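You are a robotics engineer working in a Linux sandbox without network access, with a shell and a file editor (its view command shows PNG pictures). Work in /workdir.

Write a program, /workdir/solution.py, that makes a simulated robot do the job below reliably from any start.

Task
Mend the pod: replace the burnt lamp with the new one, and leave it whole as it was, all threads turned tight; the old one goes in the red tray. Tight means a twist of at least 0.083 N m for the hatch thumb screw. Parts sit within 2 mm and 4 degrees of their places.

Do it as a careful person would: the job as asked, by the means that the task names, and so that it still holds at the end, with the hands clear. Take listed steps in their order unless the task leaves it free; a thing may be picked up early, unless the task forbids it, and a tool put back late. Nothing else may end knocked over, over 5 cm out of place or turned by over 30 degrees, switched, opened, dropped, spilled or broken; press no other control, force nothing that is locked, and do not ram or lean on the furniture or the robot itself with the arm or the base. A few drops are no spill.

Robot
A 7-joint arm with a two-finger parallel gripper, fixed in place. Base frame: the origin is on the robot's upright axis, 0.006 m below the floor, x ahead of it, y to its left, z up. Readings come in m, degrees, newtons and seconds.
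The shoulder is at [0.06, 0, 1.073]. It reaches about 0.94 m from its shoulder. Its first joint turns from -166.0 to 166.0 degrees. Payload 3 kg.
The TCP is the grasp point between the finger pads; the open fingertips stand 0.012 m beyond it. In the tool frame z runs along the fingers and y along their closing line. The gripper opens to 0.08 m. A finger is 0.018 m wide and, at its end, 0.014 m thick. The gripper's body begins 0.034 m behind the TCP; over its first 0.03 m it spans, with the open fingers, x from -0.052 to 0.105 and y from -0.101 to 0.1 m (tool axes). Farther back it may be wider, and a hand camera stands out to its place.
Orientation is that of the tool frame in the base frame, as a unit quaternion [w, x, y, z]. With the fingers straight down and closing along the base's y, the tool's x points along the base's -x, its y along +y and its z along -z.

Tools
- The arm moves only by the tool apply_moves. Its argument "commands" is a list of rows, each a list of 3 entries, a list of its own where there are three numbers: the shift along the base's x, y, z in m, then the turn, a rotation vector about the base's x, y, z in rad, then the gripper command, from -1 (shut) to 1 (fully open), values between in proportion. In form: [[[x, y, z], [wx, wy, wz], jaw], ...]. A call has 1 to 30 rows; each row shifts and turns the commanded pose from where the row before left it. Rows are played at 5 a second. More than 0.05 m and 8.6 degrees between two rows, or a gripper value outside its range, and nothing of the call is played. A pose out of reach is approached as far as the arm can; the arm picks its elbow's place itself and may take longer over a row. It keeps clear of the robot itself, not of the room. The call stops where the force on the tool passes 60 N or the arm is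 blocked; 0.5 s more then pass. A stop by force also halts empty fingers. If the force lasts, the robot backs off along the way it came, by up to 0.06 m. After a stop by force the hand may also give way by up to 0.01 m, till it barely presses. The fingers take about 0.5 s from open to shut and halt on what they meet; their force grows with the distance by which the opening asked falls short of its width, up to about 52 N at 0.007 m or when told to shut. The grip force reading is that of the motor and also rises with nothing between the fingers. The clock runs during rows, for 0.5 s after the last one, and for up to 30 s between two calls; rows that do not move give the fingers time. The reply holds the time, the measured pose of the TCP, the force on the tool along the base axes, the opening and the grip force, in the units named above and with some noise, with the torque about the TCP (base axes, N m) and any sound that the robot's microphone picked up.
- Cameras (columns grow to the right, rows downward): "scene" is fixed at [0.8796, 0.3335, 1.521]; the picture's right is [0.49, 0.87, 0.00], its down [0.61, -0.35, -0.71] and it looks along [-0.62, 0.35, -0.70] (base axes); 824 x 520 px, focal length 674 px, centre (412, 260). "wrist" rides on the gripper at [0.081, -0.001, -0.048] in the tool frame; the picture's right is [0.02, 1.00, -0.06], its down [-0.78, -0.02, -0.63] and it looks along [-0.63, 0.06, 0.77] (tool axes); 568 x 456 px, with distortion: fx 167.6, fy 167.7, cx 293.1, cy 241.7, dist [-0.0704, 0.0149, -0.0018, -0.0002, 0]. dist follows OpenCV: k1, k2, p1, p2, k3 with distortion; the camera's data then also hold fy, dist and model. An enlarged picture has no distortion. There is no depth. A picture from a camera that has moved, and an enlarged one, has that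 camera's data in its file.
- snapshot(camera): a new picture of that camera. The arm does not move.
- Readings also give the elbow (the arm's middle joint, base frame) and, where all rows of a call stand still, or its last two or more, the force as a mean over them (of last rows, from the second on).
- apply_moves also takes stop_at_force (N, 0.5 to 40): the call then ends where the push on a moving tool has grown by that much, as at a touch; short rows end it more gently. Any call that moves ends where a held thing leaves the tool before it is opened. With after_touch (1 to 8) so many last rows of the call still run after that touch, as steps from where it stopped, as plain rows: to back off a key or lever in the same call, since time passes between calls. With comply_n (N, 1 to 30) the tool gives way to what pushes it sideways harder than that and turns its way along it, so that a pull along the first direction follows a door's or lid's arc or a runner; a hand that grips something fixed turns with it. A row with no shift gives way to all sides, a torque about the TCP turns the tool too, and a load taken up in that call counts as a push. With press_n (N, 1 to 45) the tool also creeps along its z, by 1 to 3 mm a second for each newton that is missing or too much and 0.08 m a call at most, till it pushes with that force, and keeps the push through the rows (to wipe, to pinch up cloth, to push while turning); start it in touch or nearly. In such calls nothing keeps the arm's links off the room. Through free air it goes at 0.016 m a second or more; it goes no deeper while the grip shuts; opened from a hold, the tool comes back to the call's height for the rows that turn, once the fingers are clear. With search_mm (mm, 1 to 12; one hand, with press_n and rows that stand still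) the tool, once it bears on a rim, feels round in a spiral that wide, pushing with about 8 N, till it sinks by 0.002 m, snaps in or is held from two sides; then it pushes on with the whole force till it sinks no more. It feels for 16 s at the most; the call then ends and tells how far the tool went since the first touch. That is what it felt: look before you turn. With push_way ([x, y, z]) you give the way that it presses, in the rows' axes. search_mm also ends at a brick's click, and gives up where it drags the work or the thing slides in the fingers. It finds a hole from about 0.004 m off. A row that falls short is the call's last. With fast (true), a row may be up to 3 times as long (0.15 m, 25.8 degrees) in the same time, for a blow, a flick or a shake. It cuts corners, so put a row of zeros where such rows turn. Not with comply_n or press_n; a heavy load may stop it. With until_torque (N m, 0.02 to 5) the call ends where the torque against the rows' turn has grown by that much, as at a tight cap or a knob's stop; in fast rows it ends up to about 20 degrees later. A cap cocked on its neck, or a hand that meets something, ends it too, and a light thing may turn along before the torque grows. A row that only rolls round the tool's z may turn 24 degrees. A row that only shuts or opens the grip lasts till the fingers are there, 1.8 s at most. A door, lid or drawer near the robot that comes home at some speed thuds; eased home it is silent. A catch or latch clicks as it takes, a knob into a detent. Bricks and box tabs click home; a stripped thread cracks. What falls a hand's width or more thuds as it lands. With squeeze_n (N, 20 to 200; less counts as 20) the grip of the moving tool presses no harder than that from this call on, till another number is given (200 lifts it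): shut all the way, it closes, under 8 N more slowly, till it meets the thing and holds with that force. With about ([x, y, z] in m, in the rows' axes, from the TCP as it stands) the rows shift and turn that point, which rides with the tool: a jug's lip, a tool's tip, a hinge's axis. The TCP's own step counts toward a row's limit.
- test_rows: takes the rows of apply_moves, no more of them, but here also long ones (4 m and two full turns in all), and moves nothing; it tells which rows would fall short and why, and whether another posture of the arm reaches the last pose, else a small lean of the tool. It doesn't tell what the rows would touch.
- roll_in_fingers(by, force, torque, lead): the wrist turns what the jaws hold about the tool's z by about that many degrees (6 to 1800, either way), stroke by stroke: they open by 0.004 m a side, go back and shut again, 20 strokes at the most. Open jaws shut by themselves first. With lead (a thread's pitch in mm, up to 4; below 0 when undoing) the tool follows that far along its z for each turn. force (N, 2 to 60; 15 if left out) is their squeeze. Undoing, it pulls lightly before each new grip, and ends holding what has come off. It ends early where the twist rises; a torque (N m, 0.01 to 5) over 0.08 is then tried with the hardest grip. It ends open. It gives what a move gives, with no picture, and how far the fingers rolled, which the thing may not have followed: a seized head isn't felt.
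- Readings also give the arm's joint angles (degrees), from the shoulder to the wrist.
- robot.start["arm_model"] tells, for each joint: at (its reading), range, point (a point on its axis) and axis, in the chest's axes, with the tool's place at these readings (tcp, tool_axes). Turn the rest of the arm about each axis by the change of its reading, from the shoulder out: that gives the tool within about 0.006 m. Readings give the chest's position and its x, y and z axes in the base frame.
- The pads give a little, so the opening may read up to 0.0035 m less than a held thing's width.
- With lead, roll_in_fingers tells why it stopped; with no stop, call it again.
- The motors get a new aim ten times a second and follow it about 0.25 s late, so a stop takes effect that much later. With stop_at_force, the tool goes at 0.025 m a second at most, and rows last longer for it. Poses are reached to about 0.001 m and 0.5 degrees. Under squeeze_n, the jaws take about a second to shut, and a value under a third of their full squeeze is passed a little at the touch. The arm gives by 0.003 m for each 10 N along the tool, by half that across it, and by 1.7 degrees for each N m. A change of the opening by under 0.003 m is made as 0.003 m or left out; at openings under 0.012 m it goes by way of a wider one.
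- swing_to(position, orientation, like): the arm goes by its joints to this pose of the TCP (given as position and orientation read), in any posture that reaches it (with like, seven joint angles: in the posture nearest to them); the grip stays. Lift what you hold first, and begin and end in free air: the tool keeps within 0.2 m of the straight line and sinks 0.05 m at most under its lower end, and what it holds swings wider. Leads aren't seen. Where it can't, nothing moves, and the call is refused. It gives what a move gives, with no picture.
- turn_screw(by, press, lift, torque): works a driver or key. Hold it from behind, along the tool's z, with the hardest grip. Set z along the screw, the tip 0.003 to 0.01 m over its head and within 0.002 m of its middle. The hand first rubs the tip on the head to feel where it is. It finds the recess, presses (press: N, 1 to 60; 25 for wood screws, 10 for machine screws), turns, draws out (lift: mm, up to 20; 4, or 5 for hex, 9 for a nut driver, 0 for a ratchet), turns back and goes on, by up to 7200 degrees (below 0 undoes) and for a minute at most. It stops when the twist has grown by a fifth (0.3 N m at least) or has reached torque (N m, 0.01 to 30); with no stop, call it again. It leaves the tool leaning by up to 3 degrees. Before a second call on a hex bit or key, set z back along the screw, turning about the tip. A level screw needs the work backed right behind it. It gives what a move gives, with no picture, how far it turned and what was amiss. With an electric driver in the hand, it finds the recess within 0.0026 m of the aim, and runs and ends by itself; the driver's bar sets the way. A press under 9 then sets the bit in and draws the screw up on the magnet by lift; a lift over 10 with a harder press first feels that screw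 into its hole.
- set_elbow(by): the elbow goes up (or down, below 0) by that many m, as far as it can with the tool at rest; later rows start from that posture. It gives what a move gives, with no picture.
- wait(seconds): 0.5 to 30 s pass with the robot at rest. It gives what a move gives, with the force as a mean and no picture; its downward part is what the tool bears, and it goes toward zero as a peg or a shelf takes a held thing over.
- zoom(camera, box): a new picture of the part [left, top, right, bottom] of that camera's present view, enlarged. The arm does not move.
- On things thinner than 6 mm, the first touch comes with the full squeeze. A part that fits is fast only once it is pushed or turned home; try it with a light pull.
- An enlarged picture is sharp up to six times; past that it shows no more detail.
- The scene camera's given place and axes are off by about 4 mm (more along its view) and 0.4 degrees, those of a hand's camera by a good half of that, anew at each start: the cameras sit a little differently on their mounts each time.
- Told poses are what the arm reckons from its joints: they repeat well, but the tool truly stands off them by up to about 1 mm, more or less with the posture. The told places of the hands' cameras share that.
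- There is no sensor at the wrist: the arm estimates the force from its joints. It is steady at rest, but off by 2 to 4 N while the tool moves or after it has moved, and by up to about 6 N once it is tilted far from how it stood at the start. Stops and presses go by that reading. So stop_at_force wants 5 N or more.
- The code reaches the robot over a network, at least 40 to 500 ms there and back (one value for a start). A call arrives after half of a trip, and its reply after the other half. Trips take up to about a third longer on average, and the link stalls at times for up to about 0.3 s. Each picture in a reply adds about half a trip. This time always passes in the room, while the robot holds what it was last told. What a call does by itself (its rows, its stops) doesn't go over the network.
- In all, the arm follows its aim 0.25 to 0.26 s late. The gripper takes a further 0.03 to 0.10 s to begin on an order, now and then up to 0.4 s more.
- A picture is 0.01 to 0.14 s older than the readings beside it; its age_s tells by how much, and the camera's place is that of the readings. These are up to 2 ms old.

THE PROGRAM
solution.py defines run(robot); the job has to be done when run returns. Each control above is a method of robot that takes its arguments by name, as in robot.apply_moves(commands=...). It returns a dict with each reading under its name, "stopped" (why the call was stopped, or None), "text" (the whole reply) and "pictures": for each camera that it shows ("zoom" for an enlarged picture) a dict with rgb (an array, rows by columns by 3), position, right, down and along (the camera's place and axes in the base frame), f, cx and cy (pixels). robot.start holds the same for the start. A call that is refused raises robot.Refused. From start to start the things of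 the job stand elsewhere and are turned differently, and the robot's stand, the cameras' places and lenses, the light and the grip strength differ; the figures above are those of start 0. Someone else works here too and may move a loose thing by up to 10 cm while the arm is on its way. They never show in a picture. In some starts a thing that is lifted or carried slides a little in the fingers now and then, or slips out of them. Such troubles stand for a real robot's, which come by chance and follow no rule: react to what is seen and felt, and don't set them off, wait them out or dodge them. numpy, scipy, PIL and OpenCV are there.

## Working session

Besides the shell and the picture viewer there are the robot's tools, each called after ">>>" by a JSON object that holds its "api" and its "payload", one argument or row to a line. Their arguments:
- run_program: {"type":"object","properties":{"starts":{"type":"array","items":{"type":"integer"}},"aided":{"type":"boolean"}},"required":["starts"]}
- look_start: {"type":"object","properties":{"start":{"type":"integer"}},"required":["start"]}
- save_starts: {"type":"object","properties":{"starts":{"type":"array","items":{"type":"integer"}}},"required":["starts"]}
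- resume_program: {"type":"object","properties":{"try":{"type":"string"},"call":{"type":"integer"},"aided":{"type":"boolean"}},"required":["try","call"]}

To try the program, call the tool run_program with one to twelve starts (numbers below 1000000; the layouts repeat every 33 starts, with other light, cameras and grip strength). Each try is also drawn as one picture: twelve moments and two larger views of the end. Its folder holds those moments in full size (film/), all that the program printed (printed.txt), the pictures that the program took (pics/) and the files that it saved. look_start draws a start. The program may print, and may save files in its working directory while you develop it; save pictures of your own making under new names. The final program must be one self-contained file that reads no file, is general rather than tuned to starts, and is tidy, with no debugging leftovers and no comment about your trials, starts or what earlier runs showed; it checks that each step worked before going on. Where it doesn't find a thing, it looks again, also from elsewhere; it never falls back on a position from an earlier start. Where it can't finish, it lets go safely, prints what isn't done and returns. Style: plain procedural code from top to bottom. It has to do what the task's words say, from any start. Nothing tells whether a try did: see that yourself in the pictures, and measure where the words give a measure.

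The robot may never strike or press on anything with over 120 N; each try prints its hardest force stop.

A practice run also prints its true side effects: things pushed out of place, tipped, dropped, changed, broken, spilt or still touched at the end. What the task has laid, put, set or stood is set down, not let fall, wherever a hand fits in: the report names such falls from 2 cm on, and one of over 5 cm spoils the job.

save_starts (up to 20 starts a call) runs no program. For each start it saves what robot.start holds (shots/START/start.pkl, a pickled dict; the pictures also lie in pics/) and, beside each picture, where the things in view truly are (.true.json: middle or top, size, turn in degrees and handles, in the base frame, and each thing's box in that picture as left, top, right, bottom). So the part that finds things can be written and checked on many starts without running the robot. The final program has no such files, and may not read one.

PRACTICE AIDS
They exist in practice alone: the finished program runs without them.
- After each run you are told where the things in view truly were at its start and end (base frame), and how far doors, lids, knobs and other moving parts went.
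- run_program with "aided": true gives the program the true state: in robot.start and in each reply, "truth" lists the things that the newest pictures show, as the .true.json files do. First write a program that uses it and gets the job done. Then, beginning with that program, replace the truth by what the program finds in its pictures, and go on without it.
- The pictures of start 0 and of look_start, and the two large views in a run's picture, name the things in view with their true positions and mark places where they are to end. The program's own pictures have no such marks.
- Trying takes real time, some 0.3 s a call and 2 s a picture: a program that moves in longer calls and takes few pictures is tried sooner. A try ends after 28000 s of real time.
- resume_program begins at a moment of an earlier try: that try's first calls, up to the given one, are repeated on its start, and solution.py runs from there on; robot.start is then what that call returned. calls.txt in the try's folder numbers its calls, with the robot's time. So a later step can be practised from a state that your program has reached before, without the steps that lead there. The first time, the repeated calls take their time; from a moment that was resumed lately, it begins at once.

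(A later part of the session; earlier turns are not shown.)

```bash
cd /workdir && cat src/1_shapes.py src/2_vision.py
```

```text
"""Mend the pod: swap its burnt lamp for the new one and close it up again.

Things are found by their colours, then measured by fitting the outlines of
their parts to the pictures. Poses are 4 x 4 matrices in the base frame.
"""
import cv2
import numpy as np
from scipy.ndimage import gaussian_filter1d
from scipy.spatial.transform import Rotation

MM = 0.001
UP = np.array([0.0, 0.0, 1.0])
JOB = {}    # the robot, its last reading and what has been measured so far


# ---------------------------------------------------------------- geometry

def pose(position=(0, 0, 0), rotation=np.eye(3)):
    T = np.eye(4)
    T[:3, :3], T[:3, 3] = rotation, position
    return T


def turn(vector):
    return Rotation.from_rotvec(vector).as_matrix()


def turn_between(A, B):
    return Rotation.from_matrix(B[:3, :3] @ A[:3, :3].T).as_rotvec()


def nudge(step):
    return pose(step[:3], turn(step[3:6]))


def pitched(T, angle):
    return T @ pose(rotation=turn((0, angle, 0)))


def level_pose(position, yaw):
    return pose(position, turn(yaw * UP))


def raised(T, height):
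    return pose(height * UP) @ T


def swung(T, pivot, vector):
    return pose(pivot, turn(vector)) @ pose(-pivot) @ T


def inverse(T):
    return np.linalg.inv(T)


def carry(T, points):
    return np.asarray(points) @ T[:3, :3].T + T[:3, 3]


def length(vectors):
    return np.linalg.norm(vectors, axis=-1)


def yaw_of(T):
    return np.arctan2(T[1, 0], T[0, 0])


def tilt_of(T):
    return np.degrees(np.arccos(np.clip(T[2, 2], -1, 1)))


def apart(A, B):
    return length(A[:3, 3] - B[:3, 3])


def hidden_by(box, eye, points):
    """Whether the line from the eye to each point passes through the box."""
    way = points - eye + 1e-12
    a, b = (box.min(0) - eye) / way, (box.max(0) - eye) / way
    enter, leave = np.minimum(a, b).max(-1), np.maximum(a, b).min(-1)
    return (enter < leave) & (enter < 1) & (leave > 0)


# ------------------------------------------------------------------ shapes
# Given in mm; their common scale is measured on the pod. The pod's and the
# hatch's origin is the middle of the hatch's top, with x towards the nose.
# The origin of a lamp, the block or the tray is the middle of its foot.

def corners(xs, ys, zs):
    return np.array([[x, y, z] for x in xs for y in ys for z in zs]) * MM


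def both(value):
    return -value, value


def ring(x, radius, z, count=24):
    angles = np.arange(count) * 2 * np.pi / count
    return np.c_[x + radius * np.cos(angles), radius * np.sin(angles), np.full(count, z)] * MM


def part(tint, *points, facing=None, behind=()):
    """A convex part that has more of the tint than what is round it."""
    return {"tint": tint, "points": np.vstack(points), "facing": facing, "behind": behind}


def placed(parts, offset):
    return [dict(piece, points=piece["points"] + offset) for piece in parts]


def band(xs):
    parts = [part("red", corners(xs, both(13.63), [0]), facing=UP)]
    for side in both(1):
        knee = corners(xs, [side * 24.18], [-10.66])
        parts.append(part("red", corners(xs, [side * 13.63], [0]), knee, facing=(0, side * 0.7, 0.7)))
        parts.append(part("red", corners(xs, [side * 24.18], [-38]), knee, facing=(0, side, 0)))
    return parts


TINTS = {"red": (1, -1, 0), "yellow": (0.3, 0.7, -1), "green": (-1, 1, 0), "blue": (-1, 0, 1),
         "sky": (0, -1, 1), "pale": (-0.7, 0, 1), "dark": (-0.33, -0.34, -0.33), "dull": (-1, 0, 0),
         "rust": (1.3, -1.5, 0)}
CHROMA = np.array([[1, 0, 0], [-1, 1, 0], [0, -1, 1]])
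PAINT = {"white": (220, 210, 180), "brown": (165, 105, 70), "brass": (225, 160, 55),
         "black": (48, 45, 42), "blue": (55, 100, 175), "wood": (200, 160, 108), "table": (85, 110, 85)}

HULL = corners((-112, 108), both(21), (-50, -4))
HULL_ROOM = corners((-136, 126), both(26), (-63, 1))
SCREW_ROOM = corners((29, 45), both(8), (1, 17))
NOSE_BAND = band((65.05, 71.56))
STAND = [part("dark", corners((-81.88, 80.93), both(40.12), (-70.8, -62.1)), behind=[HULL_ROOM])]
POD = NOSE_BAND + band((-77.25, -70.87)) + STAND
HANDLE = [part("red", corners((-43.45, 7.92), both(6.08), [0]), corners((-42.75, -0.51), both(6.29), [12.14]),
               behind=[SCREW_ROOM])]
WINDOWS = [part("blue", corners((x, x + 11.29), [side * 24.07], (-22.23, -15.79)), facing=(0, side, 0))
           for side in both(1) for x in -46.63 + 17.34 * np.arange(4)]
POST = [part("dark", ring(36.75, 2.52, -5.31), facing=UP)]
SOCKET = [part("dark", corners(both(17.24), both(6.69), (-7.5, 0))),
          part("yellow", corners(both(9.47), both(1.74), (0, 4.3)), corners(both(7.88), both(0.3), [6.5]))]
SCREW = [part("yellow", ring(0, 7.62, -7.4), ring(0, 7.62, -0.8), ring(0, 6.9, 0))]
LAMP_BODY = corners(both(17.22), both(7.57), (0, 12.25))
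BULBS = [part("sky", ring(x, 2.7, 12.25, 12), ring(x, 2.3, 14.8, 12), ring(x, 1.2, 16.4, 12),
              behind=[LAMP_BODY * 0.99]) for x in (-10.61, 0, 10.61)]
NEW_LAMP = [part("green", LAMP_BODY)] + BULBS
BURNT_LAMP = [part("rust", LAMP_BODY)]
BURNT_IN_TRAY = [part("dull", LAMP_BODY)]
SHELL = [part("pale", corners(both(56.5), both(13.5), [0]), corners(both(56.5), both(24), (-24.7, -10.6)),
              behind=[corners((side * 50, side * 60), both(26), (-30, 2)) for side in both(1)])]

SCREW_TOP = np.array([37.0, 0, 11.2]) * MM      # in the pod, screwed home
SEAT = np.array([-15.26, 0, -23.2]) * MM        # the lamp's foot in the pod
LAMP_MIDDLE = np.array([0, 0, 6.1]) * MM
LAMP_TOP = np.array([0, 0, 16.4]) * MM
BOARD_TOP = np.array([0, 0, -73.2]) * MM        # under the pod
BOARD_THICKNESS = 8.5 * MM
HATCH_DEPTH = 24.7 * MM
HANDLE_WIDTH, SCREW_WIDTH = 12.4 * MM, 15.2 * MM
LAMP_WIDTH, LAMP_LENGTH = 15.1 * MM, 34.4 * MM
THREAD_PITCH = 0.8 * MM
TIGHT = 0.1                                     # N m, a fifth over what the task asks
FINGERTIP = 12.7 * MM                           # beyond the TCP
HATCH = HANDLE + WINDOWS + SHELL
HELD_HATCH = HATCH + placed(SCREW, SCREW_TOP)

# For finding a thing: spots of colour to start from, and points with their paint.
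POD_LOOKS = {
    "seeds": [("blue", np.array([116, 0, -14]) * MM)],
    "solid": HULL,
    "marks": [("white", corners((-83, -63, 60, 79), (-8, 0, 8), [0])),
              ("white", corners((-100, 95), (-6, 0, 6), [-3])),
              ("brown", corners((-74, 68.3), (-8, 0, 8), [0])),
              ("black", corners(np.linspace(-72, 72, 7), both(35), [-62])),
              ("black", corners((-129, -123), both(5), [-13])),
              ("blue", corners((114, 118), both(4), [-15])),
              ("wood", corners(np.linspace(-100, 100, 7), both(52), [-73]))]}
HATCH_MARKS = [("white", corners(np.linspace(-50, 50, 6), both(17), [-3])),
               ("white", corners((19, 53), [0], [0])),
               ("brown", corners(np.linspace(-38, -4, 6), [0], [10])),
               ("brass", ring(37, 2, 10, 4))]
SHUT_POD_LOOKS = {
    "seeds": POD_LOOKS["seeds"] + [("yellow", SCREW_TOP - 3 * MM * UP)],
    "solid": HULL,
    "marks": POD_LOOKS["marks"] + HATCH_MARKS}
HATCH_CLOSE_LOOKS = {
    "solid": corners(both(56), both(26), (-12, -9)),
    "marks": HATCH_MARKS + [("white", corners((-52, 19), both(9), [0])),
                            ("white", corners((-52, -32, -15, 2, 25, 50), both(24), [-19])),
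                            ("brown", corners((-40, 0), both(3.5), [6])),
                            ("blue", corners(-41 + 17.34 * np.arange(4), both(24), [-19]))]}


def hatch_looks(ground):
    return {"seeds": [("red", np.array([-19, 0, 8]) * MM), ("yellow", SCREW_TOP - 3 * MM * UP)],
            "solid": corners(both(56), both(22), (-24, -7)),
            "marks": HATCH_MARKS + [(ground, corners(np.linspace(-50, 50, 5), both(31), [-24.7])),
                                    (ground, corners(both(68), both(12), [-24.7]))]}


# ---------------------------------------------------------------- pictures

def view_of(picture, on_hand):
    rgb = cv2.GaussianBlur(np.asarray(picture["rgb"], np.float32), (0, 0), 0.8)
    return {"told": pose(picture["position"], np.c_[picture["right"], picture["down"], picture["along"]]),
            "focal": np.array([picture["f"], picture.get("fy", picture["f"])], float),
            "centre": np.array([picture["cx"], picture["cy"]]) - 0.5,
            "dist": picture.get("dist"),
            "log": np.log(rgb + 12),
            "hand": hand() if on_hand else None,
            "width": JOB["reading"]["width"]}


def camera_of(view):
    return view["told"] if view["hand"] is None else view["told"] @ JOB["mount"]


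def pixels(view, points, camera=None):
    seen = carry(inverse(camera_of(view) if camera is None else camera), points)
    flat = seen[..., :2] / np.maximum(seen[..., 2:], 1e-4)
    if view["dist"] is not None:
        square = (flat ** 2).sum(-1, keepdims=True).clip(0, 4)
        flat = flat * (1 + view["dist"][0] * square + view["dist"][1] * square ** 2)
    return flat * view["focal"] + view["centre"]


def on_level(view, uv, height):
    """Where the rays through these pixels come down to that height."""
    bent = flat = (np.asarray(uv, float) - view["centre"]) / view["focal"]
    for _ in range(0 if view["dist"] is None else 12):
        square = (flat ** 2).sum(-1, keepdims=True).clip(0, 4)
        flat = bent / (1 + view["dist"][0] * square + view["dist"][1] * square ** 2)
    camera = camera_of(view)
    way = flat @ camera[:3, :2].T + camera[:3, 2]
    return camera[:3, 3] + way * ((height - camera[2, 3]) / np.minimum(way[..., 2], -1e-3))[..., None]


def in_picture(view, uv, margin=0):
    rows, columns = view["log"].shape[:2]
    return (uv >= margin).all(-1) & (uv <= [columns - 1 - margin, rows - 1 - margin]).all(-1)


def colours_at(view, uv):
    grid = uv.clip(-10, 5000).astype(np.float32).reshape(-1, uv.shape[-2], 2)
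    found = cv2.remap(view["log"], grid, None, cv2.INTER_LINEAR, borderMode=cv2.BORDER_REPLICATE)
    return found.reshape(uv.shape[:-1] + (3,))


def hand_boxes(width):
    """The fingers, the gripper's body and its camera as boxes in the tool frame."""
    half = width / 2 / MM
    pads = [corners(both(9.5), (side * half, side * (half + 15)), (-9, 12.7)) for side in both(1)]
    shanks = [corners(both(10.5), (side * (half + 5), side * (half + 27)), (-34, -5)) for side in both(1)]
    return pads + shanks + [corners(both(30), both(102), (-150, -36)), corners((-52, 0), both(21), (-150, -38)),
                            corners((0, 106), both(24), (-100, -33))]


def behind_hand(view, points):
    if view["hand"] is None:
        return np.zeros(points.shape[:-1], bool)
    to_tool = inverse(view["hand"])
    eye, points = carry(to_tool, camera_of(view)[:3, 3]), carry(to_tool, points)
    return np.any([hidden_by(box, eye, points) for box in hand_boxes(view["width"] - 1.5 * MM)[:5]], 0)


def spots(view, tint, count=30):
    """The pixels where a patch stands out most by this tint."""
    image = view["log"] @ np.float32(TINTS[tint])
    blurs = [cv2.GaussianBlur(image, (0, 0), sigma) for sigma in (2, 4, 8, 16, 32)]
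    best = np.max([fine - coarse for fine, coarse in zip(blurs, blurs[1:])], 0)
    rows, columns = np.nonzero(best == cv2.dilate(best, np.ones((9, 9))))
    order = np.argsort(-best[rows, columns])[:count]
    return np.c_[columns, rows][order]


def likeness(view, looks, places, turns):
    """How well the picture agrees with a thing's paint, for many poses of it (1 at best)."""
    blend = np.array([[0.2, 1, 0], [0.2, -1, 1], [0.2, 0, -1]])
    marks = np.vstack([points for _, points in looks["marks"]]) * JOB["size"]
    paint = np.log([np.add(PAINT[name], 12) for name, points in looks["marks"] for _ in points]) @ blend
    uv = pixels(view, places[..., None, :] + marks @ np.swapaxes(turns, -1, -2))
    eye = (camera_of(view)[:3, 3] - places)[..., None, :] @ turns
    open_to_view = ~hidden_by(looks["solid"] * JOB["size"], eye, marks)
    weight = (open_to_view & in_picture(view, uv))[..., None] + 1e-9
    found = colours_at(view, uv) @ blend
    found, paint = (weight * (c - (weight * c).sum(-2, keepdims=True) / weight.sum(-2, keepdims=True))
                    for c in (found, paint))
    match = 2 * (found * paint).sum((-1, -2)) / ((found ** 2 + paint ** 2).sum((-1, -2)) + 1e-6)
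    return match * np.sqrt(weight.sum((-1, -2)) / np.maximum(open_to_view.sum(-1), 1))


def search(view, looks, heights):
    """Likely poses of an upright thing with its origin at one of the heights: (likeness, pose), best first."""
    turns = turn(np.radians(np.arange(0, 360, 6))[:, None] * UP)
    found = []
    for tint, anchor in looks["seeds"]:
        anchor = anchor * JOB["size"]
        for uv in spots(view, tint):
            places = on_level(view, uv, np.asarray(heights) + anchor[2])[:, None] - turns @ anchor
            score = likeness(view, looks, places, turns)
            i, j = np.unravel_index(score.argmax(), score.shape)
            found.append((score[i, j], pose(places[i, j], turns[j])))
    found.sort(key=lambda item: -item[0])
    return sorted((polish([view], looks, T, (3 * MM, 3 * MM, 0, 0, 0, 0.05)) for _, T in found[:6]),
                  key=lambda item: -item[0])


def polish(views, looks, T, spreads, count=300):
    """Moves a pose to where it looks most alike, by about the spreads: x, y, height along the sight, three turns."""
    dice = np.random.default_rng(0)
    sight = T[:3, 3] - camera_of(views[0])[:3, 3]
    places, turns, best = T[None, :3, 3], T[None, :3, :3], [0]
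    for narrowing in (1, 0.7, 0.5, 0.35, 0.25, 0.15, 0.1):
        steps = dice.normal(0, narrowing, (count, 6)) * spreads
        steps[:len(best)] = 0
        places = places[np.resize(best, count)] + steps[:, :3] * [1, 1, 0] + steps[:, 2:3] * sight / sight[2]
        turns = turns[np.resize(best, count)] @ turn(steps[:, 3:])
        score = np.mean([likeness(view, looks, places, turns) for view in views], 0)
        best = np.argsort(-score)[:count // 100]
    return score[best[0]], pose(places[best[0]], turns[best[0]])


def outline(view, T, piece):
    """Points on the visible outline of a part (in the thing's frame), with their outward normals in the picture."""
    camera, points = camera_of(view), piece["points"] * JOB["size"]
    eye = carry(inverse(T), camera[:3, 3])
    towards = eye - points.mean(0)
    if carry(inverse(camera) @ T, points)[:, 2].min() < 0.01 or (
            piece["facing"] is not None and towards @ piece["facing"] < 0.25 * length(towards)):
        return np.zeros((0, 3)), np.zeros((0, 2))
    uv = pixels(view, carry(T, points))
    order = cv2.convexHull(uv.astype(np.float32), returnPoints=False)[:, 0]
    samples, normals = [np.zeros((0, 3))], [np.zeros((0, 2))]
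    for i, j in zip(order, np.roll(order, -1)):
        side = uv[j] - uv[i]
        if length(side) > 1.5:
            count = int(np.clip(length(side) / 6, 1, 16))
            samples.append(points[i] + (np.arange(count)[:, None] + 0.5) / count * (points[j] - points[i]))
            normals.append(np.tile([side[1], -side[0]] / length(side), (count, 1)))
    samples, normals = np.vstack(samples), np.vstack(normals)
    seen = in_picture(view, pixels(view, carry(T, samples)), 4) & ~behind_hand(view, carry(T, samples))
    for box in piece["behind"]:
        seen &= ~hidden_by(box * JOB["size"], eye, samples)
    return samples[seen], normals[seen]


def edges(view, T, parts, reach):
    """For each outline point the nearest strong edge: points, normals, edge pixels, found or not, pixels a metre."""
    result = []
    for piece in parts:
        samples, normals = outline(view, T, piece)
        if not len(samples):
            continue
        uv = pixels(view, carry(T, samples))
        scale = view["focal"][0] / length(carry(T, samples) - camera_of(view)[:3, 3])
        span = int(max(4, reach * scale.mean())) + 2
        steps = np.arange(-span, span + 0.1, 0.5)
        profile = colours_at(view, uv[:, None] + normals[:, None] * steps[:, None]) @ np.float32(TINTS[piece["tint"]])
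        fall = -6 * gaussian_filter1d(profile, 1.5, order=1, mode="nearest")
        peak = np.argmax((fall * (1 - 0.5 * (steps / span) ** 2))[:, 1:-1], 1) + 1
        before, top, after = (fall[np.arange(len(peak)), peak + k] for k in (-1, 0, 1))
        at = steps[peak] + np.clip(0.25 * (before - after) / np.minimum(before - 2 * top + after, -1e-6), -0.75, 0.75)
        result.append((samples, normals, uv + normals * at[:, None], (top > 0.08) & (np.abs(at) < span - 1), scale))
    return [np.concatenate(column) for column in zip(*result)]


# How freely a fit may shift (m) and turn (rad) a thing along and about its own axes.
FIXED = (1e-7,) * 6
UPRIGHT_SHIFT = (1e-7, 1e-7, 0.01, 1e-6, 1e-6, 1e-6)
IN_FINGERS = (0.01, 0.001, 0.01, 0.001, 0.02, 0.005)
SLIDES = (0.01, 0.01, 1e-6, 1e-6, 1e-6, 0.1)
STANDS = (0.01, 0.01, 0.01, 1e-6, 1e-6, 0.1)
TUMBLES = (0.01, 0.01, 0.01, 0.1, 0.1, 0.1)


def best_fit(fits):
    return max(fits, key=lambda result: result[1])


def fit(views, T, parts, freedom, reach=4 * MM, calibrate=False):
    """Moves a pose till the parts' outlines lie on the pictures' edges; gives it and the share that then do.

    With calibrate, the hand camera's seat and the things' size are fitted along with it.
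    """
    count = 13 if calibrate else 6
    stiffness = 1 / np.r_[freedom, [0.5 * MM] * 3, [0.001] * 3, 0.01][:count] ** 2
    moved, share = np.zeros(count), 0.0
    for width in np.r_[np.geomspace(reach, 0.7 * MM, 7), 0.7 * MM, 0.7 * MM]:
        slopes, misses, scales, total = [], [], [], 0
        for view in views:
            columns = edges(view, T, parts, width)
            if not columns:
                continue
            total += len(columns[0])
            samples, normals, targets, _, scale = (column[columns[3]] for column in columns)
            tried = []
            for step in np.vstack([np.zeros(13), 1e-6 * np.eye(13)[:count]]):
                uv = pixels(view, carry(T @ nudge(step), samples * (1 + step[12])), camera_of(view) @ nudge(step[6:]))
                tried.append(((uv - targets) * normals).sum(1))
            misses.append(tried[0])
            slopes.append((np.array(tried[1:]) - tried[0]).T / 1e-6)
            scales.append(scale)
        if sum(map(len, misses)) < 8:
            return T, 0.0
        slopes, misses, scales = np.vstack(slopes), np.concatenate(misses), np.concatenate(scales)
        step = np.zeros(count)
        for k in range(10):
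            weighted = slopes.T / (1 + ((misses + slopes @ step) / np.maximum(0.5, width * scales * 0.65 ** k)) ** 2)
            step = -np.linalg.solve(weighted @ slopes + np.diag(stiffness), weighted @ misses + stiffness * moved)
        T = T @ nudge(step)
        moved[:6] += step[:6]
        if calibrate:
            JOB["mount"] = JOB["mount"] @ nudge(step[6:])
            JOB["size"] *= 1 + step[12]
        share = (np.abs(misses + slopes @ step) < np.maximum(1.0, 0.35 * MM * scales)).sum() / total
    return T, share
```

```bash
cd /workdir && cat src/3_motion.py src/4_find.py
```

```text
# ------------------------------------------------------------------ moving

def call(control, **arguments):
    JOB["reading"] = getattr(JOB["robot"], control)(**arguments)
    JOB["heard"] += "".join(line for line in JOB["reading"]["text"].splitlines() if "heard" in line)
    return JOB["reading"]


def hand():
    w, x, y, z = JOB["reading"]["orientation"]
    return pose(JOB["reading"]["position"], Rotation.from_quat([x, y, z, w]).as_matrix())


def fingers_down(position, yaw):
    """The tool upright, with its x (the camera's side) at this yaw."""
    return pose(position, turn(yaw * UP) @ np.diag([1.0, -1.0, -1.0]))


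def outward(position):
    way = (position - JOB["shoulder"]) * [1, 1, 0]
    return way / length(way)


def bearing(position):
    return np.arctan2(*outward(position)[1::-1])


def spare_reach(T):
    """How much farther the arm could stretch at this pose of the tool."""
    wrist = T[:3, 3] - 0.207 * T[:3, 2] - JOB["shoulder"]
    along = wrist @ T[:3, 2]
    return 0.716 - np.hypot(along, length(wrist - along * T[:3, 2]) - 0.088)


def leaned(T):
    """The pose with the fingers pointing outward just enough for the arm to reach it, by 45 degrees at most."""
    for _ in range(180):
        if spare_reach(T) < 0:
            T = swung(T, T[:3, 3], np.radians(0.25) * np.cross(outward(T[:3, 3]), UP))
    return T


def pulled_in(T):
    for _ in range(200):
        if spare_reach(T) < 0:
            T = pose(-2 * MM * outward(T[:3, 3])) @ T
    return T


def lean_and_yaw(T):
    """The tool's lean as a rotation vector, and its yaw in the range that the last joint can follow."""
    axis = np.cross(-UP, T[:3, 2])
    lean = axis * np.arctan2(length(axis), -T[2, 2]) / max(length(axis), 1e-9)
    wound = np.radians(JOB["reading"]["joint angles"][6] - JOB["wrist middle"])
    lowest = yaw_of(hand()) + wound + bearing(T[:3, 3]) - bearing(hand()[:3, 3]) - np.pi
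    return lean, lowest + (yaw_of(turn(-lean) @ T[:3, :3]) - lowest) % (2 * np.pi)


def wrist_allows(T):
    return not 15 < np.degrees(lean_and_yaw(T)[1] - bearing(T[:3, 3])) % 360 < 75


def follow(poses, rest=0, **options):
    """Plays one row a pose, and rest still rows; False where a force or the arm's reach ended it early."""
    poses = list(poses) + [poses[-1]] * rest
    for first in range(0, len(poses), 30):
        batch = poses[first:first + 30]
        rows = [[(B[:3, 3] - A[:3, 3]).tolist(), turn_between(A, B).tolist(), JOB["jaw"]]
                for A, B in zip([JOB["aim"]] + batch, batch)]
        reading = call("apply_moves", commands=rows, **options)
        cut_short = bool(reading["stopped"]) or "out of reach" in reading["text"]
        JOB["aim"] = hand() if cut_short or "press_n" in options else batch[-1]
        if cut_short:
            return False
    return True


def path(start, goal, step):
    (lean0, yaw0), (lean1, yaw1) = lean_and_yaw(start), lean_and_yaw(goal)
    count = int(max(apart(start, goal) / step, (abs(yaw1 - yaw0) + length(lean1 - lean0)) / 0.13)) + 1
    return [pose(start[:3, 3] + t * (goal[:3, 3] - start[:3, 3]), turn(lean0 + t * (lean1 - lean0)))
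            @ fingers_down((0, 0, 0), yaw0 + t * (yaw1 - yaw0)) for t in np.arange(1, count + 1) / count]


def move(goal, step=0.02, rest=1):
    return follow(path(JOB["aim"], goal, step), rest)


def feel(goal, step=1.5 * MM, force=6):
    """Moves slowly to the goal; True where it touched something on the way."""
    return not follow(path(JOB["aim"], goal, step), stop_at_force=force)


def settle(goal, within=0.3 * MM):
    """Moves to a pose in free air and works off the small error that the joints' friction leaves."""
    for _ in range(5):
        if not move(goal, rest=2) or (apart(hand(), goal) < within and length(turn_between(hand(), goal)) < 0.006):
            break
        JOB["aim"] = pose(goal[:3, 3] + 0.45 * (hand()[:3, 3] - goal[:3, 3]),
                          turn(0.45 * turn_between(goal, hand())) @ goal[:3, :3])


def travel(goal, headroom=0.05):
    """Goes up over the pod's top, across, and down to the goal."""
    height = JOB["pod"][2, 3] + headroom
    start, poses = JOB["aim"], []
    for corner in [raised(T, max(0.0, height - T[2, 3])) for T in (start, goal)] + [goal]:
        poses += [pulled_in(T) for T in path(start, corner, 0.025)]
        start = corner
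    return follow(poses + path(poses[-1], goal, 0.025), rest=1)


def open_to(width):
    JOB["jaw"] = float(min(1.0, width / 0.04 - 1))
    follow([JOB["aim"]], rest=1)


def shut():
    JOB["jaw"] = -1.0
    follow([JOB["aim"]], rest=1, squeeze_n=20)
    follow([JOB["aim"]], rest=1, squeeze_n=200)


def press(force):
    follow([JOB["aim"]] * 6, press_n=force)


def empty():
    return JOB["jaw"] > -1 or JOB["reading"]["width"] < 4 * MM


def holds(width):
    return -4 * MM < JOB["reading"]["width"] - width * JOB["size"] < 2.5 * MM


def snapshot(camera):
    return view_of(JOB["robot"].snapshot(camera=camera)["pictures"][camera], camera == "wrist")


def close_up(point, radius):
    """An enlarged picture from the hand camera of what lies round a point."""
    lens = dict(JOB["lens"], told=hand() @ inverse(JOB["lens"]["hand"]) @ JOB["lens"]["told"])
    half = np.clip(lens["focal"][0] * radius / length(point - camera_of(lens)[:3, 3]), 40, 180)
    u, v = pixels(lens, point).clip(half, np.array(lens["log"].shape[1::-1]) - half)
    box = [int(u - half), int(v - half), int(u + half), int(v + half)]
    return view_of(JOB["robot"].zoom(camera="wrist", box=box)["pictures"]["zoom"], True)


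# ---------------------------------------------------------- finding things

def on(T, point):
    """The pose T shifted to a point of its shape."""
    return T @ pose(np.asarray(point) * JOB["size"])


def over_pod(x, y, z, yaw=0):
    """The tool upright at a place given in mm from the pod's origin, turned by yaw degrees from its nose."""
    return fingers_down(carry(JOB["pod"], np.array([x, y, z]) * MM), yaw_of(JOB["pod"]) + np.radians(yaw))


def board_height():
    return on(JOB["pod"], BOARD_TOP)[2, 3]


def grounds():
    return [("wood", board_height()), ("table", board_height() - BOARD_THICKNESS)]


def overview(point, height=0.19):
    """A wide picture from high over a point, with the camera on the robot's side."""
    above = np.r_[point[:2], JOB["pod"][2, 3] + height] + 0.02 * outward(point)
    travel(pulled_in(fingers_down(above, bearing(point) - np.radians(160))), headroom=0.1)
    return snapshot("wrist")


def two_views(point, radius):
    views = []
    for yaw in bearing(point) - np.radians([130, 20]):
        above = np.r_[point[:2], JOB["pod"][2, 3] + 0.05]
        travel(pulled_in(fingers_down(above, yaw) @ pose((-0.03, 0, 0))))
        views.append(close_up(point, radius))
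    return views


def lookouts(point):
    return [point] + [carry(JOB["pod"], (x, y, 0)) for x, y in ((0.2, -0.08), (0, -0.1), (-0.2, -0.04), (0, 0.1))]


def spot_pod():
    """The shut pod's pose to a few mm, from the scene camera and then from above."""
    for attempt in range(5):
        if attempt:
            aside = swung(JOB["aim"], JOB["shoulder"], 0.35 * attempt * (-1) ** attempt * UP)
            move(pose((0.4 - length((aside[:3, 3] - JOB["shoulder"])[:2])) * outward(aside[:3, 3])) @ aside)
        for camera in ("scene", "wrist"):
            first = snapshot(camera)
            T = search(first, SHUT_POD_LOOKS, camera_of(first)[2, 3] - np.geomspace(0.15, 1.4, 45))[0][1]
            score, JOB["pod"] = polish([first], SHUT_POD_LOOKS, T, (3 * MM, 3 * MM, 15 * MM, 0, 0, 0.05))
            if score < 0.8:
                continue
            second = overview(JOB["pod"][:3, 3])
            T = search(second, SHUT_POD_LOOKS, JOB["pod"][2, 3] + np.linspace(-0.06, 0.06, 13))[0][1]
            score, JOB["pod"] = polish([second], SHUT_POD_LOOKS, T, (3 * MM, 3 * MM, 4 * MM, 0, 0, 0.05))
            if score > 0.8:
                return True
    return False


def survey():
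    """Measures the shut pod from all sides, which also gives its size and the hand camera's true seat."""
    parts = POD + HANDLE + WINDOWS + placed(SCREW, SCREW_TOP)
    for _ in range(3):
        JOB.update(mount=np.eye(4), size=1.0)
        if not spot_pod():
            return False
        views = [close_up(JOB["pod"][:3, 3] - 0.03 * UP, 0.13)]
        for x, y, z, yaw, pitch in ((20, 0, 55, -180, 0), (0, 0, 45, -90, 0), (0, -30, 50, -90, -25),
                                    (0, 0, 45, 45, 0), (-50, 0, 80, 0, 0), (0, 0, 45, 0, 0)):
            T = pulled_in(pitched(over_pod(x, y, z, yaw), np.radians(pitch)))
            if wrist_allows(T):
                move(T, rest=2)
                views.append(close_up(carry(JOB["pod"], (0.012, 0, 0)), 0.065))
            if len(views) == 2:
                JOB["pod"] = fit(views, JOB["pod"], parts, STANDS, 12 * MM)[0]
        for reach in (8 * MM, 3 * MM):
            JOB["pod"] = fit(views, JOB["pod"], parts, STANDS, reach, calibrate=True)[0]
        if min(fit([view], JOB["pod"], parts, FIXED, MM)[1] for view in views) > 0.5:
            JOB["leaflet"] = leaflet_points(overview(JOB["pod"][:3, 3]))
            return True
        move(raised(JOB["aim"], 0.15))
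    return False


def see_pod(parts, x=0, y=0):
    """Goes over the pod and measures where it stands now; searches for it where it has been moved."""
    last = JOB["pod"]
    for lookout in lookouts(last[:3, 3]):
        travel(pulled_in(over_pod(x, y, 60 if JOB["jaw"] == -1 else 45)))
        if follow_pod(parts):
            return True
        found = [T for score, T in search(overview(lookout), POD_LOOKS, [last[2, 3]])
                 if score > 0.6 and apart(T, last) < 0.16 and length(turn_between(last, T)) < 1.5]
        JOB["pod"] = found[0] if found else last
    JOB["pod"] = last
    return False


def follow_pod(parts):
    """Measures the pod from where the hand is, if it has shifted by no more than a few mm."""
    JOB["view"] = close_up(carry(JOB["pod"], (0.012, 0, 0)), 0.075)
    T, share = best_fit(fit([JOB["view"]], JOB["pod"], POD + parts, SLIDES, reach) for reach in (2 * MM, 7 * MM))
    if share > 0.55:
        JOB["pod"] = T
    return share > 0.55


def nose_shift():
    """How far the band at the pod's nose, which shows past a held hatch, has moved; endless where it is gone."""
    T, share = fit([close_up(carry(JOB["pod"], (0.04, 0, 0)), 0.06)], JOB["pod"], NOSE_BAND, SLIDES, 3 * MM)
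    return apart(on(T, (0.068, 0, 0)), on(JOB["pod"], (0.068, 0, 0))) if share > 0.5 else np.inf


def see_screw(view):
    """How far the thumb screw's top is above where it sits when screwed home, or None."""
    home = on(JOB["pod"], SCREW_TOP)
    T, share = best_fit(fit([view], raised(home, mm * MM), SCREW, UPRIGHT_SHIFT, 2 * MM) for mm in range(0, 13, 3))
    return T[2, 3] - home[2, 3] if share > 0.5 else None


def off_wood(view, points):
    """By how much these points are redder, yellower and brighter in blue than the board round the pod."""
    board = carry(JOB["pod"], corners(np.linspace(-120, 120, 25), (-70, -60, -50, 50), [-73]))
    wood = np.median(colours_at(view, pixels(view, board)) @ CHROMA, 0)
    return colours_at(view, pixels(view, points)) @ CHROMA - wood


def behind_pod(view, points):
    to_pod = inverse(JOB["pod"])
    eye, points = carry(to_pod, camera_of(view)[:3, 3]), carry(to_pod, points)
    return hidden_by(HULL_ROOM * 1.1, eye, points) | hidden_by(corners(both(90), both(45), (-80, -60)), eye, points)


def behind_leaflet(view, point):
    way = camera_of(view)[:3, 3] - point
    return (length(np.cross(JOB["leaflet"] - point, way / length(way))) < 8 * MM).any()


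def leaflet_points(view):
    """Points on the leaflet: a steep wall from the near edge of the largest sheet of paper behind the pod."""
    away = JOB["pod"][:3, 1] * np.sign(JOB["pod"][:3, 1] @ outward(JOB["pod"][:3, 3]))
    near_edge = carry(on(JOB["pod"], BOARD_TOP), corners(np.arange(-300, 350, 4), [0], [-BOARD_THICKNESS / MM]))
    table = near_edge[:, None] + np.arange(0.02, 0.35, 0.002)[:, None] * away
    _, yellower, brighter = np.moveaxis(off_wood(view, table), -1, 0)
    paper = (yellower < -0.1) & (brighter > 0.1) & ~behind_pod(view, table) & ~behind_hand(view, table)
    shapes = cv2.findContours(np.uint8(paper), cv2.RETR_EXTERNAL, cv2.CHAIN_APPROX_SIMPLE)[0]
    sheet = np.zeros(paper.shape, np.uint8)
    if shapes:
        cv2.fillConvexPoly(sheet, cv2.convexHull(max(shapes, key=cv2.contourArea)), 1)
    foot = table[np.arange(len(table)), sheet.argmax(1)][sheet.any(1)][::2]
    return (foot[:, None] + np.arange(0, 0.2, 0.01)[:, None] * (UP + 0.35 * away)).reshape(-1, 3)


def patches(view, mask, near, lengths, widths):
    """The mask's patches of that size (mm) on the level of a point, nearest first: (pose, half sides)."""
    found = []
    for shape in cv2.findContours(mask.astype(np.uint8), cv2.RETR_EXTERNAL, cv2.CHAIN_APPROX_NONE)[0]:
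        if len(shape) > 12 and in_picture(view, shape, 1).all():
            middle, sides, angle = cv2.minAreaRect(np.float32(on_level(view, shape[:, 0], near[2])[:, :2] / MM))
            if lengths[0] < max(sides) < lengths[1] and widths[0] < min(sides) < widths[1]:
                T = level_pose(np.r_[np.array(middle) * MM, near[2]], np.radians(angle + 90 * (sides[1] > sides[0])))
                found.append((T, np.sort(sides)[::-1] * MM / 2))
    return sorted(found, key=lambda item: length(item[0][:3, 3] - near))


def see_tray(view):
    """Notes the pose of the red tray's rim and its half sides, where the picture shows them."""
    near = np.r_[JOB["pod"][:2, 3], board_height() + 12 * MM]
    for T, half_sides in patches(view, view["log"] @ np.float32(TINTS["red"]) > 0.85, near, (70, 125), (55, 105)):
        if apart(T, JOB["pod"]) < 0.6:
            JOB["tray"], JOB["tray sides"] = T, half_sides
            return True
    return False


def find_tray():
    near = JOB["tray"][:3, 3] if "tray" in JOB else JOB["pod"][:3, 3]
    return any(see_tray(overview(lookout)) for lookout in lookouts(near))


def in_bay(point):
    return (np.abs(carry(inverse(JOB["pod"]), point)) < np.array([58, 24, 35]) * MM * JOB["size"]).all()


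def in_tray(point, margin=0.0):
    return (np.abs(carry(inverse(JOB["tray"]), point)) < np.r_[JOB["tray sides"], 16 * MM] + margin).all()


def lamp_patches(view, near, burnt):
    """The patches on a point's level that have a lamp's colour and size, the likeliest first."""
    red, green, blue = np.moveaxis(view["log"], -1, 0)
    if burnt:
        masks = [(red - green > least) & (red - green < 0.7) & (red < np.log(level))
                 for least in (0.1, 0.2, 0.3) for level in (70, 90, 115, 150)]
    else:
        masks = [(green - red > level) & (green - blue > level - 0.15) for level in (0.55, 0.42, 0.3, 0.15)]
    masks = [cv2.medianBlur(cv2.morphologyEx(np.uint8(mask), cv2.MORPH_CLOSE, np.ones((3, 3))), 5) for mask in masks]
    found = [item for mask in masks for item in patches(view, mask, near, (24, 55), (10, 32))]
    return sorted(found, key=lambda item: length(item[0][:3, 3] - near)) if burnt else found


def bulbs_seen(views, lamp):
    """How many points of the bulbs that should show at this pose are blue, less those that are not."""
    points = np.vstack([ring(x, 1.2, 14.5, 4) for x in (-10.6, 0, 10.6)]) * JOB["size"]
    count = 0
    for view in views:
        shown = ~hidden_by(LAMP_BODY * JOB["size"], carry(inverse(lamp), camera_of(view)[:3, 3]), points)
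        count += shown @ np.sign(colours_at(view, pixels(view, carry(lamp, points))) @ [-1, -1, 2] - 0.4)
    return count


def lamp_guesses(views, near, burnt):
    """A few level poses for a lamp's middle, from the patches on which two pictures agree best."""
    first, second = ([T for T, _ in lamp_patches(view, near, burnt) if length(T[:3, 3] - near) < 0.045]
                     for view in views)
    eye, other_eye = (camera_of(view)[:3, 3] for view in views)
    pairs, guesses = [], []
    for A in first:
        for B in second:
            ways = np.c_[A[:3, 3] - eye, other_eye - B[:3, 3]]
            along = np.linalg.lstsq(ways, other_eye - eye, rcond=None)[0]
            miss = length(eye + ways @ along - other_eye) + 0.02 * abs(np.sin(yaw_of(A) - yaw_of(B)))
            pairs.append((miss, level_pose(eye + along[0] * ways[:, 0], yaw_of(A))))
    for _, T in sorted(pairs, key=lambda item: item[0]):
        if all(apart(T, other) > 2.5 * MM for other in guesses):
            guesses.append(T)
    return guesses[:5]


def fit_lamp(views, T, burnt, freedom, reach=4 * MM):
    in_red = burnt and in_tray(on(T, LAMP_MIDDLE)[:3, 3])
    return fit(views, T, BURNT_IN_TRAY if in_red else BURNT_LAMP if burnt else NEW_LAMP, freedom, reach)


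def measure_lamp(views, near, burnt):
    """The pose of a lamp that two pictures show, however it lies, and the share of its outline that fits."""
    middles = lamp_guesses(views, near, burnt)
    if not middles:
        return None, 0.0
    lamp, share = best_fit(fit_lamp(views, on(T, -LAMP_MIDDLE), burnt, STANDS) for T in middles)
    if share < 0.85:
        steps = np.random.default_rng(0).uniform(-1, 1, (80, 6)) * (4 * MM, 2 * MM, 2 * MM, np.pi, 0.8, 0.2)
        guesses = [middles[k % len(middles)] @ nudge(step * [1, 1, 1, 0, 1, 1]) @ nudge(step * [0, 0, 0, 1, 0, 0])
                   for k, step in enumerate(steps)]
        tumbled = best_fit(fit_lamp(views, on(T, -LAMP_MIDDLE), burnt, TUMBLES, 6 * MM) for T in guesses)[0]
        tumbled, tumbled_share = fit_lamp(views, tumbled, burnt, TUMBLES)
        if tumbled_share > share + 0.12:
            lamp, share = tumbled, tumbled_share
    flipped = on(lamp, 2 * LAMP_MIDDLE) @ nudge((0, 0, 0, np.pi, 0, 0))
    return flipped if not burnt and bulbs_seen(views, flipped) > bulbs_seen(views, lamp) else lamp, share


def clutter_points(views, near):
    """Points on what stands round a place and is redder than the board, such as the screw's block."""
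    points = np.r_[near[:2], board_height()] + corners(np.arange(-50, 51, 2), np.arange(-50, 51, 2), (6, 11, 15))
    inside = np.ones(len(points), bool)
    for view in views:
        red = colours_at(view, pixels(view, points)) @ TINTS["red"]
        inside &= in_picture(view, pixels(view, points)) & (red > np.median(np.r_[red[red > 0], 0.2]) + 0.11)
    return points[inside]


def find_lamp(near, burnt):
    """The pose of a lamp, wherever it is, or None."""
    for lookout in lookouts(near):
        view = overview(lookout, 0.13)
        places = [T[:3, 3] for T, _ in lamp_patches(view, np.r_[near[:2], board_height() + 5 * MM], burnt)
                  if spare_reach(leaned(fingers_down(T[:3, 3], 0))) >= 0 and not behind_leaflet(view, T[:3, 3])]
        seat = on(JOB["pod"], SEAT + LAMP_MIDDLE)[:3, 3]
        inside = [T[:3, 3] for T, _ in lamp_patches(view, seat, burnt) if in_bay(T[:3, 3])]
        places = inside + [seat] + places if in_bay(np.r_[near[:2], seat[2]]) else places[:1] + inside + places
        for _ in range(3):
            if places:
                views = two_views(places[0], 0.055)
                T, share = measure_lamp(views, places[0], burnt)
                if share > 0.45:
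                    JOB["clutter"] = clutter_points(views, T[:3, 3])
                    return T
                places = [place for place in places if length(place - places[0]) > 0.02]
    return None


def measure_hatch(views, guess):
    """The pose of the hatch near that one, upright or askew, or None."""
    best, most = fit(views, level_pose(guess[:3, 3], yaw_of(guess)), HATCH, STANDS, 6 * MM)
    if most > 0.85:
        return best
    for roll in (0, -0.6, 0.6):
        T = guess @ nudge((0, 0, 0, roll, 0, 0))
        T = polish(views, HATCH_CLOSE_LOOKS, T, (0.01, 0.015, 0.02, 0.3, 0.1, 0.1), 4000)[1]
        T, share = fit(views, T, HATCH, TUMBLES)
        if share > most + 0.05:
            best, most = T, share
    return best if most > 0.5 else None


def find_hatch(last):
    """The pose of the hatch, which was last over about that place, on the pod or beside it; or None."""
    x, y, _ = carry(inverse(JOB["pod"]), last[:3, 3])
    guesses = [level_pose(np.r_[last[:2, 3], board_height() + HATCH_DEPTH], yaw_of(last)),
               JOB["pod"] @ pose((0, np.clip(y, -0.02, 0.02), 0))]
    for guess in guesses[::-1] if np.hypot(x, y) < 0.045 else guesses:
        T = measure_hatch(two_views(guess[:3, 3] - 8 * MM * UP, 0.085), guess)
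        if T is not None:
            return T
    for lookout in lookouts(last[:3, 3]):
        view = overview(lookout)
        found = [item for name, height in grounds() for item in search(view, hatch_looks(name), [height + HATCH_DEPTH])]
        guess = max(found, key=lambda item: item[0] - behind_leaflet(view, item[1][:3, 3]))[1]
        T = measure_hatch(two_views(guess[:3, 3] - 8 * MM * UP, 0.085), guess)
        if T is not None:
            return T
    return None


# ------------------------------------------------------- room for the hand

def filled(T, half_length, half_width, low, high):
    axes = [np.linspace(a, b, int((b - a) / (5 * MM)) + 2) / MM
            for a, b in (both(half_length), both(half_width), (low, high))]
    return carry(T, corners(*axes))


def obstacles():
    """Points on the open pod and on the other things that the hand must keep off."""
    xs = np.r_[np.linspace(-135, -57, 18), np.linspace(57, 126, 20)][:, None]
    radii = np.interp(xs, (-135, -115, -114, -83, 81, 109, 110, 120, 126), (17, 13, 19, 25.6, 25.6, 19, 16, 10.5, 0))
    angles = np.radians(np.arange(-20, 201, 12))
    hull = np.stack(np.broadcast_arrays(xs, radii * np.cos(angles), radii * np.sin(angles) - 25), -1) * MM
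    lips = corners(np.linspace(-55, 55, 23), (-25, -20, 20, 25), (-30, -18))
    floor = corners(np.linspace(-55, 55, 12), (-10, 0, 10), [-31])
    socket = corners(np.linspace(-17, 17, 8), (-7, 0, 7), [0]) + SEAT
    blade = corners(np.linspace(-9, 9, 5), [0], [6.5]) + SEAT
    post = corners((31, 37, 43), (-6, 0, 6), (-25, -15, -5))
    stand = corners(np.linspace(-82, 82, 30), both(40), (-70, -62))
    pod = np.vstack([hull.reshape(-1, 3), lips, floor, socket, blade, post, stand])
    points = [carry(JOB["pod"], pod * JOB["size"]), JOB["leaflet"], JOB["clutter"]]
    if "tray" in JOB:
        points.append(filled(JOB["tray"], *JOB["tray sides"], 2 * MM, 3 * MM))
    if "hatch" in JOB:
        points.append(filled(JOB["hatch"], 58 * MM, 25 * MM, -20 * MM, 0))
        points.append(filled(JOB["hatch"], 46 * MM, 8 * MM, 12 * MM, 13 * MM))
    return np.vstack(points)


def gap_to(boxes, T, points):
    local = carry(inverse(T), points)
    return min(np.maximum(box.min(0) - local, local - box.max(0)).max(1).min() for box in boxes)


def free_spot(half_length, half_width, tools, wishes):
    """A pose on bare board near one of the wishes (x, y, yaw in the pod's frame), with room for the tool poses."""
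    view, points = overview(JOB["pod"][:3, 3]), obstacles()
    footprint = corners(np.linspace(-half_length - 5, half_length + 5, 17),
                        np.linspace(-half_width - 5, half_width + 5, 9), [0])
    body = corners(both(half_length), both(half_width), (0, 40))
    options = []
    for x, y, yaw in wishes:
        for shift in corners(np.arange(-60, 61, 10), np.arange(-60, 61, 4), [0]):
            T = on(JOB["pod"], BOARD_TOP) @ level_pose(np.array([x, y, 0]) * MM + shift, np.radians(yaw))
            stains = (length(off_wood(view, carry(T, footprint)) * [1, 0.6, 0]) - 0.17).clip(0, 0.3)
            options.append((stains.mean() * 20 + length(shift) + 0.3 * length(T[:2, 3] - JOB["shoulder"][:2]), T))
    for _, T in sorted(options, key=lambda item: item[0]):
        if gap_to([body], T, points) > 6 * MM and all(
                spare_reach(T @ tool) > 5 * MM and wrist_allows(T @ tool)
                and gap_to(hand_boxes(0.045), T @ tool, points) > 6 * MM for tool in tools):
            return T
    return None


def hatch_grip(hatch):
    """The tool's pose at the handle, slanting with the hatch as far as there is room for the hand; or None."""
    handle, boxes, points = on(hatch, (-8 * MM, 0, 7 * MM)), np.array(hand_boxes(0.026)), obstacles()
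    slant = np.arctan2(hatch[2, 1], hatch[2, 2])
    for less in np.clip(slant, -0.6, 0.6) * np.linspace(0, 1, 7):
        T = leaned(handle @ pose(rotation=turn((-less, 0, 0))) @ fingers_down((0, 0, 7.4 * MM), 0))
        if wrist_allows(T) and gap_to(boxes[4:], T, points) > 0 and carry(T, boxes)[..., 2].min() > board_height():
            return T
    return None


def righting(held):
    """The tool's pose over a spot that sets a held lamp on it, as upright as the board leaves the hand room for."""
    tool = pitched(fingers_down((0, 0, 0), 0), np.clip(np.arctan2(held[0, 2], -held[2, 2]), -0.35, 0.75))
    body = carry(tool @ held, LAMP_BODY * JOB["size"])
    return pose(-np.r_[body[:, :2].mean(0), body[:, 2].min()]) @ tool


def lamp_spot(held):
    """A free spot where the held lamp can be set down, and then be taken square across its width."""
    tools = [righting(held), fingers_down(19 * MM * UP, yaw_of(righting(held) @ held))]
    return free_spot(25, 25, tools, [(x, -105, yaw) for x in both(160) for yaw in (0, -90)])


def lamp_grip(lamp, to_right=False):
    """The least awkward pose of the tool for taking a lamp that lies about, the width it meets and its opening."""
    points, options, dice = obstacles(), [], np.random.default_rng(0)
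    middle = pitched(level_pose(on(lamp, LAMP_MIDDLE)[:3, 3], yaw_of(lamp)), -np.arcsin(lamp[2, 0]))
    extents = np.ptp(carry(inverse(middle) @ lamp, LAMP_BODY * JOB["size"]), axis=0)
    ground = carry(lamp, LAMP_BODY * JOB["size"])[:, 2].min()
    for quarter in range(4):
        width = LAMP_LENGTH if quarter % 2 else LAMP_WIDTH
        along, opening = extents[quarter % 2], extents[1 - quarter % 2] + 8 * MM
        boxes = np.array(hand_boxes(opening))
        square = middle @ fingers_down((0, 0, 6.5 * MM - extents[2] / 2), quarter * np.pi / 2)
        slant = (np.arctan2(*(inverse(square) @ lamp)[2:0:-1, 1 - quarter % 2]) + np.pi / 4) % (np.pi / 2) - np.pi / 4
        tries = dice.uniform(-1, 1, (2500, 6)) * (dice.uniform(size=(2500, 6)) < [0.7, 0.3, 0.7, 0.6, 0.5, 0.7])
        for shift, sink, pitch, roll, yaw, lag in tries * [min(along / 2 - 2 * MM, 12 * MM), 3 * MM, 0.8, 0.3, 0.25, 1]:
            lean = turn((roll + slant * (1 - abs(lag)), 0, yaw)) @ turn((0, pitch, 0))
            T = square @ pose((shift, 0, abs(sink)), lean) @ pose((0, 0, -FINGERTIP))
            lift = max(0.0, ground + 1.5 * MM - carry(T, boxes)[..., 2].min())
            cost = quarter % 2 + np.abs([shift, sink, lift, pitch, roll, yaw, slant * lag]) @ [30, 50, 150, 2, 5, 3, 1]
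            cost += 8 * to_right * T[:3, 2] @ lamp[:3, 2] - 2 * to_right * (quarter % 2)
            if lift < 2 * MM + 6 * MM * abs(pitch) and spare_reach(T) > 0:
                options.append((cost, raised(T, lift), width, opening, boxes))
    best, least = None, np.inf
    for cost, T, width, opening, boxes in sorted(options, key=lambda item: item[0]):
        if cost < least and wrist_allows(T):
            gap = gap_to(boxes, T, points)
            cost += max(0.0, 3 - gap / MM)
            if gap > -2 * MM and cost < least:
                best, least = (T, width, opening), cost
    return best
```

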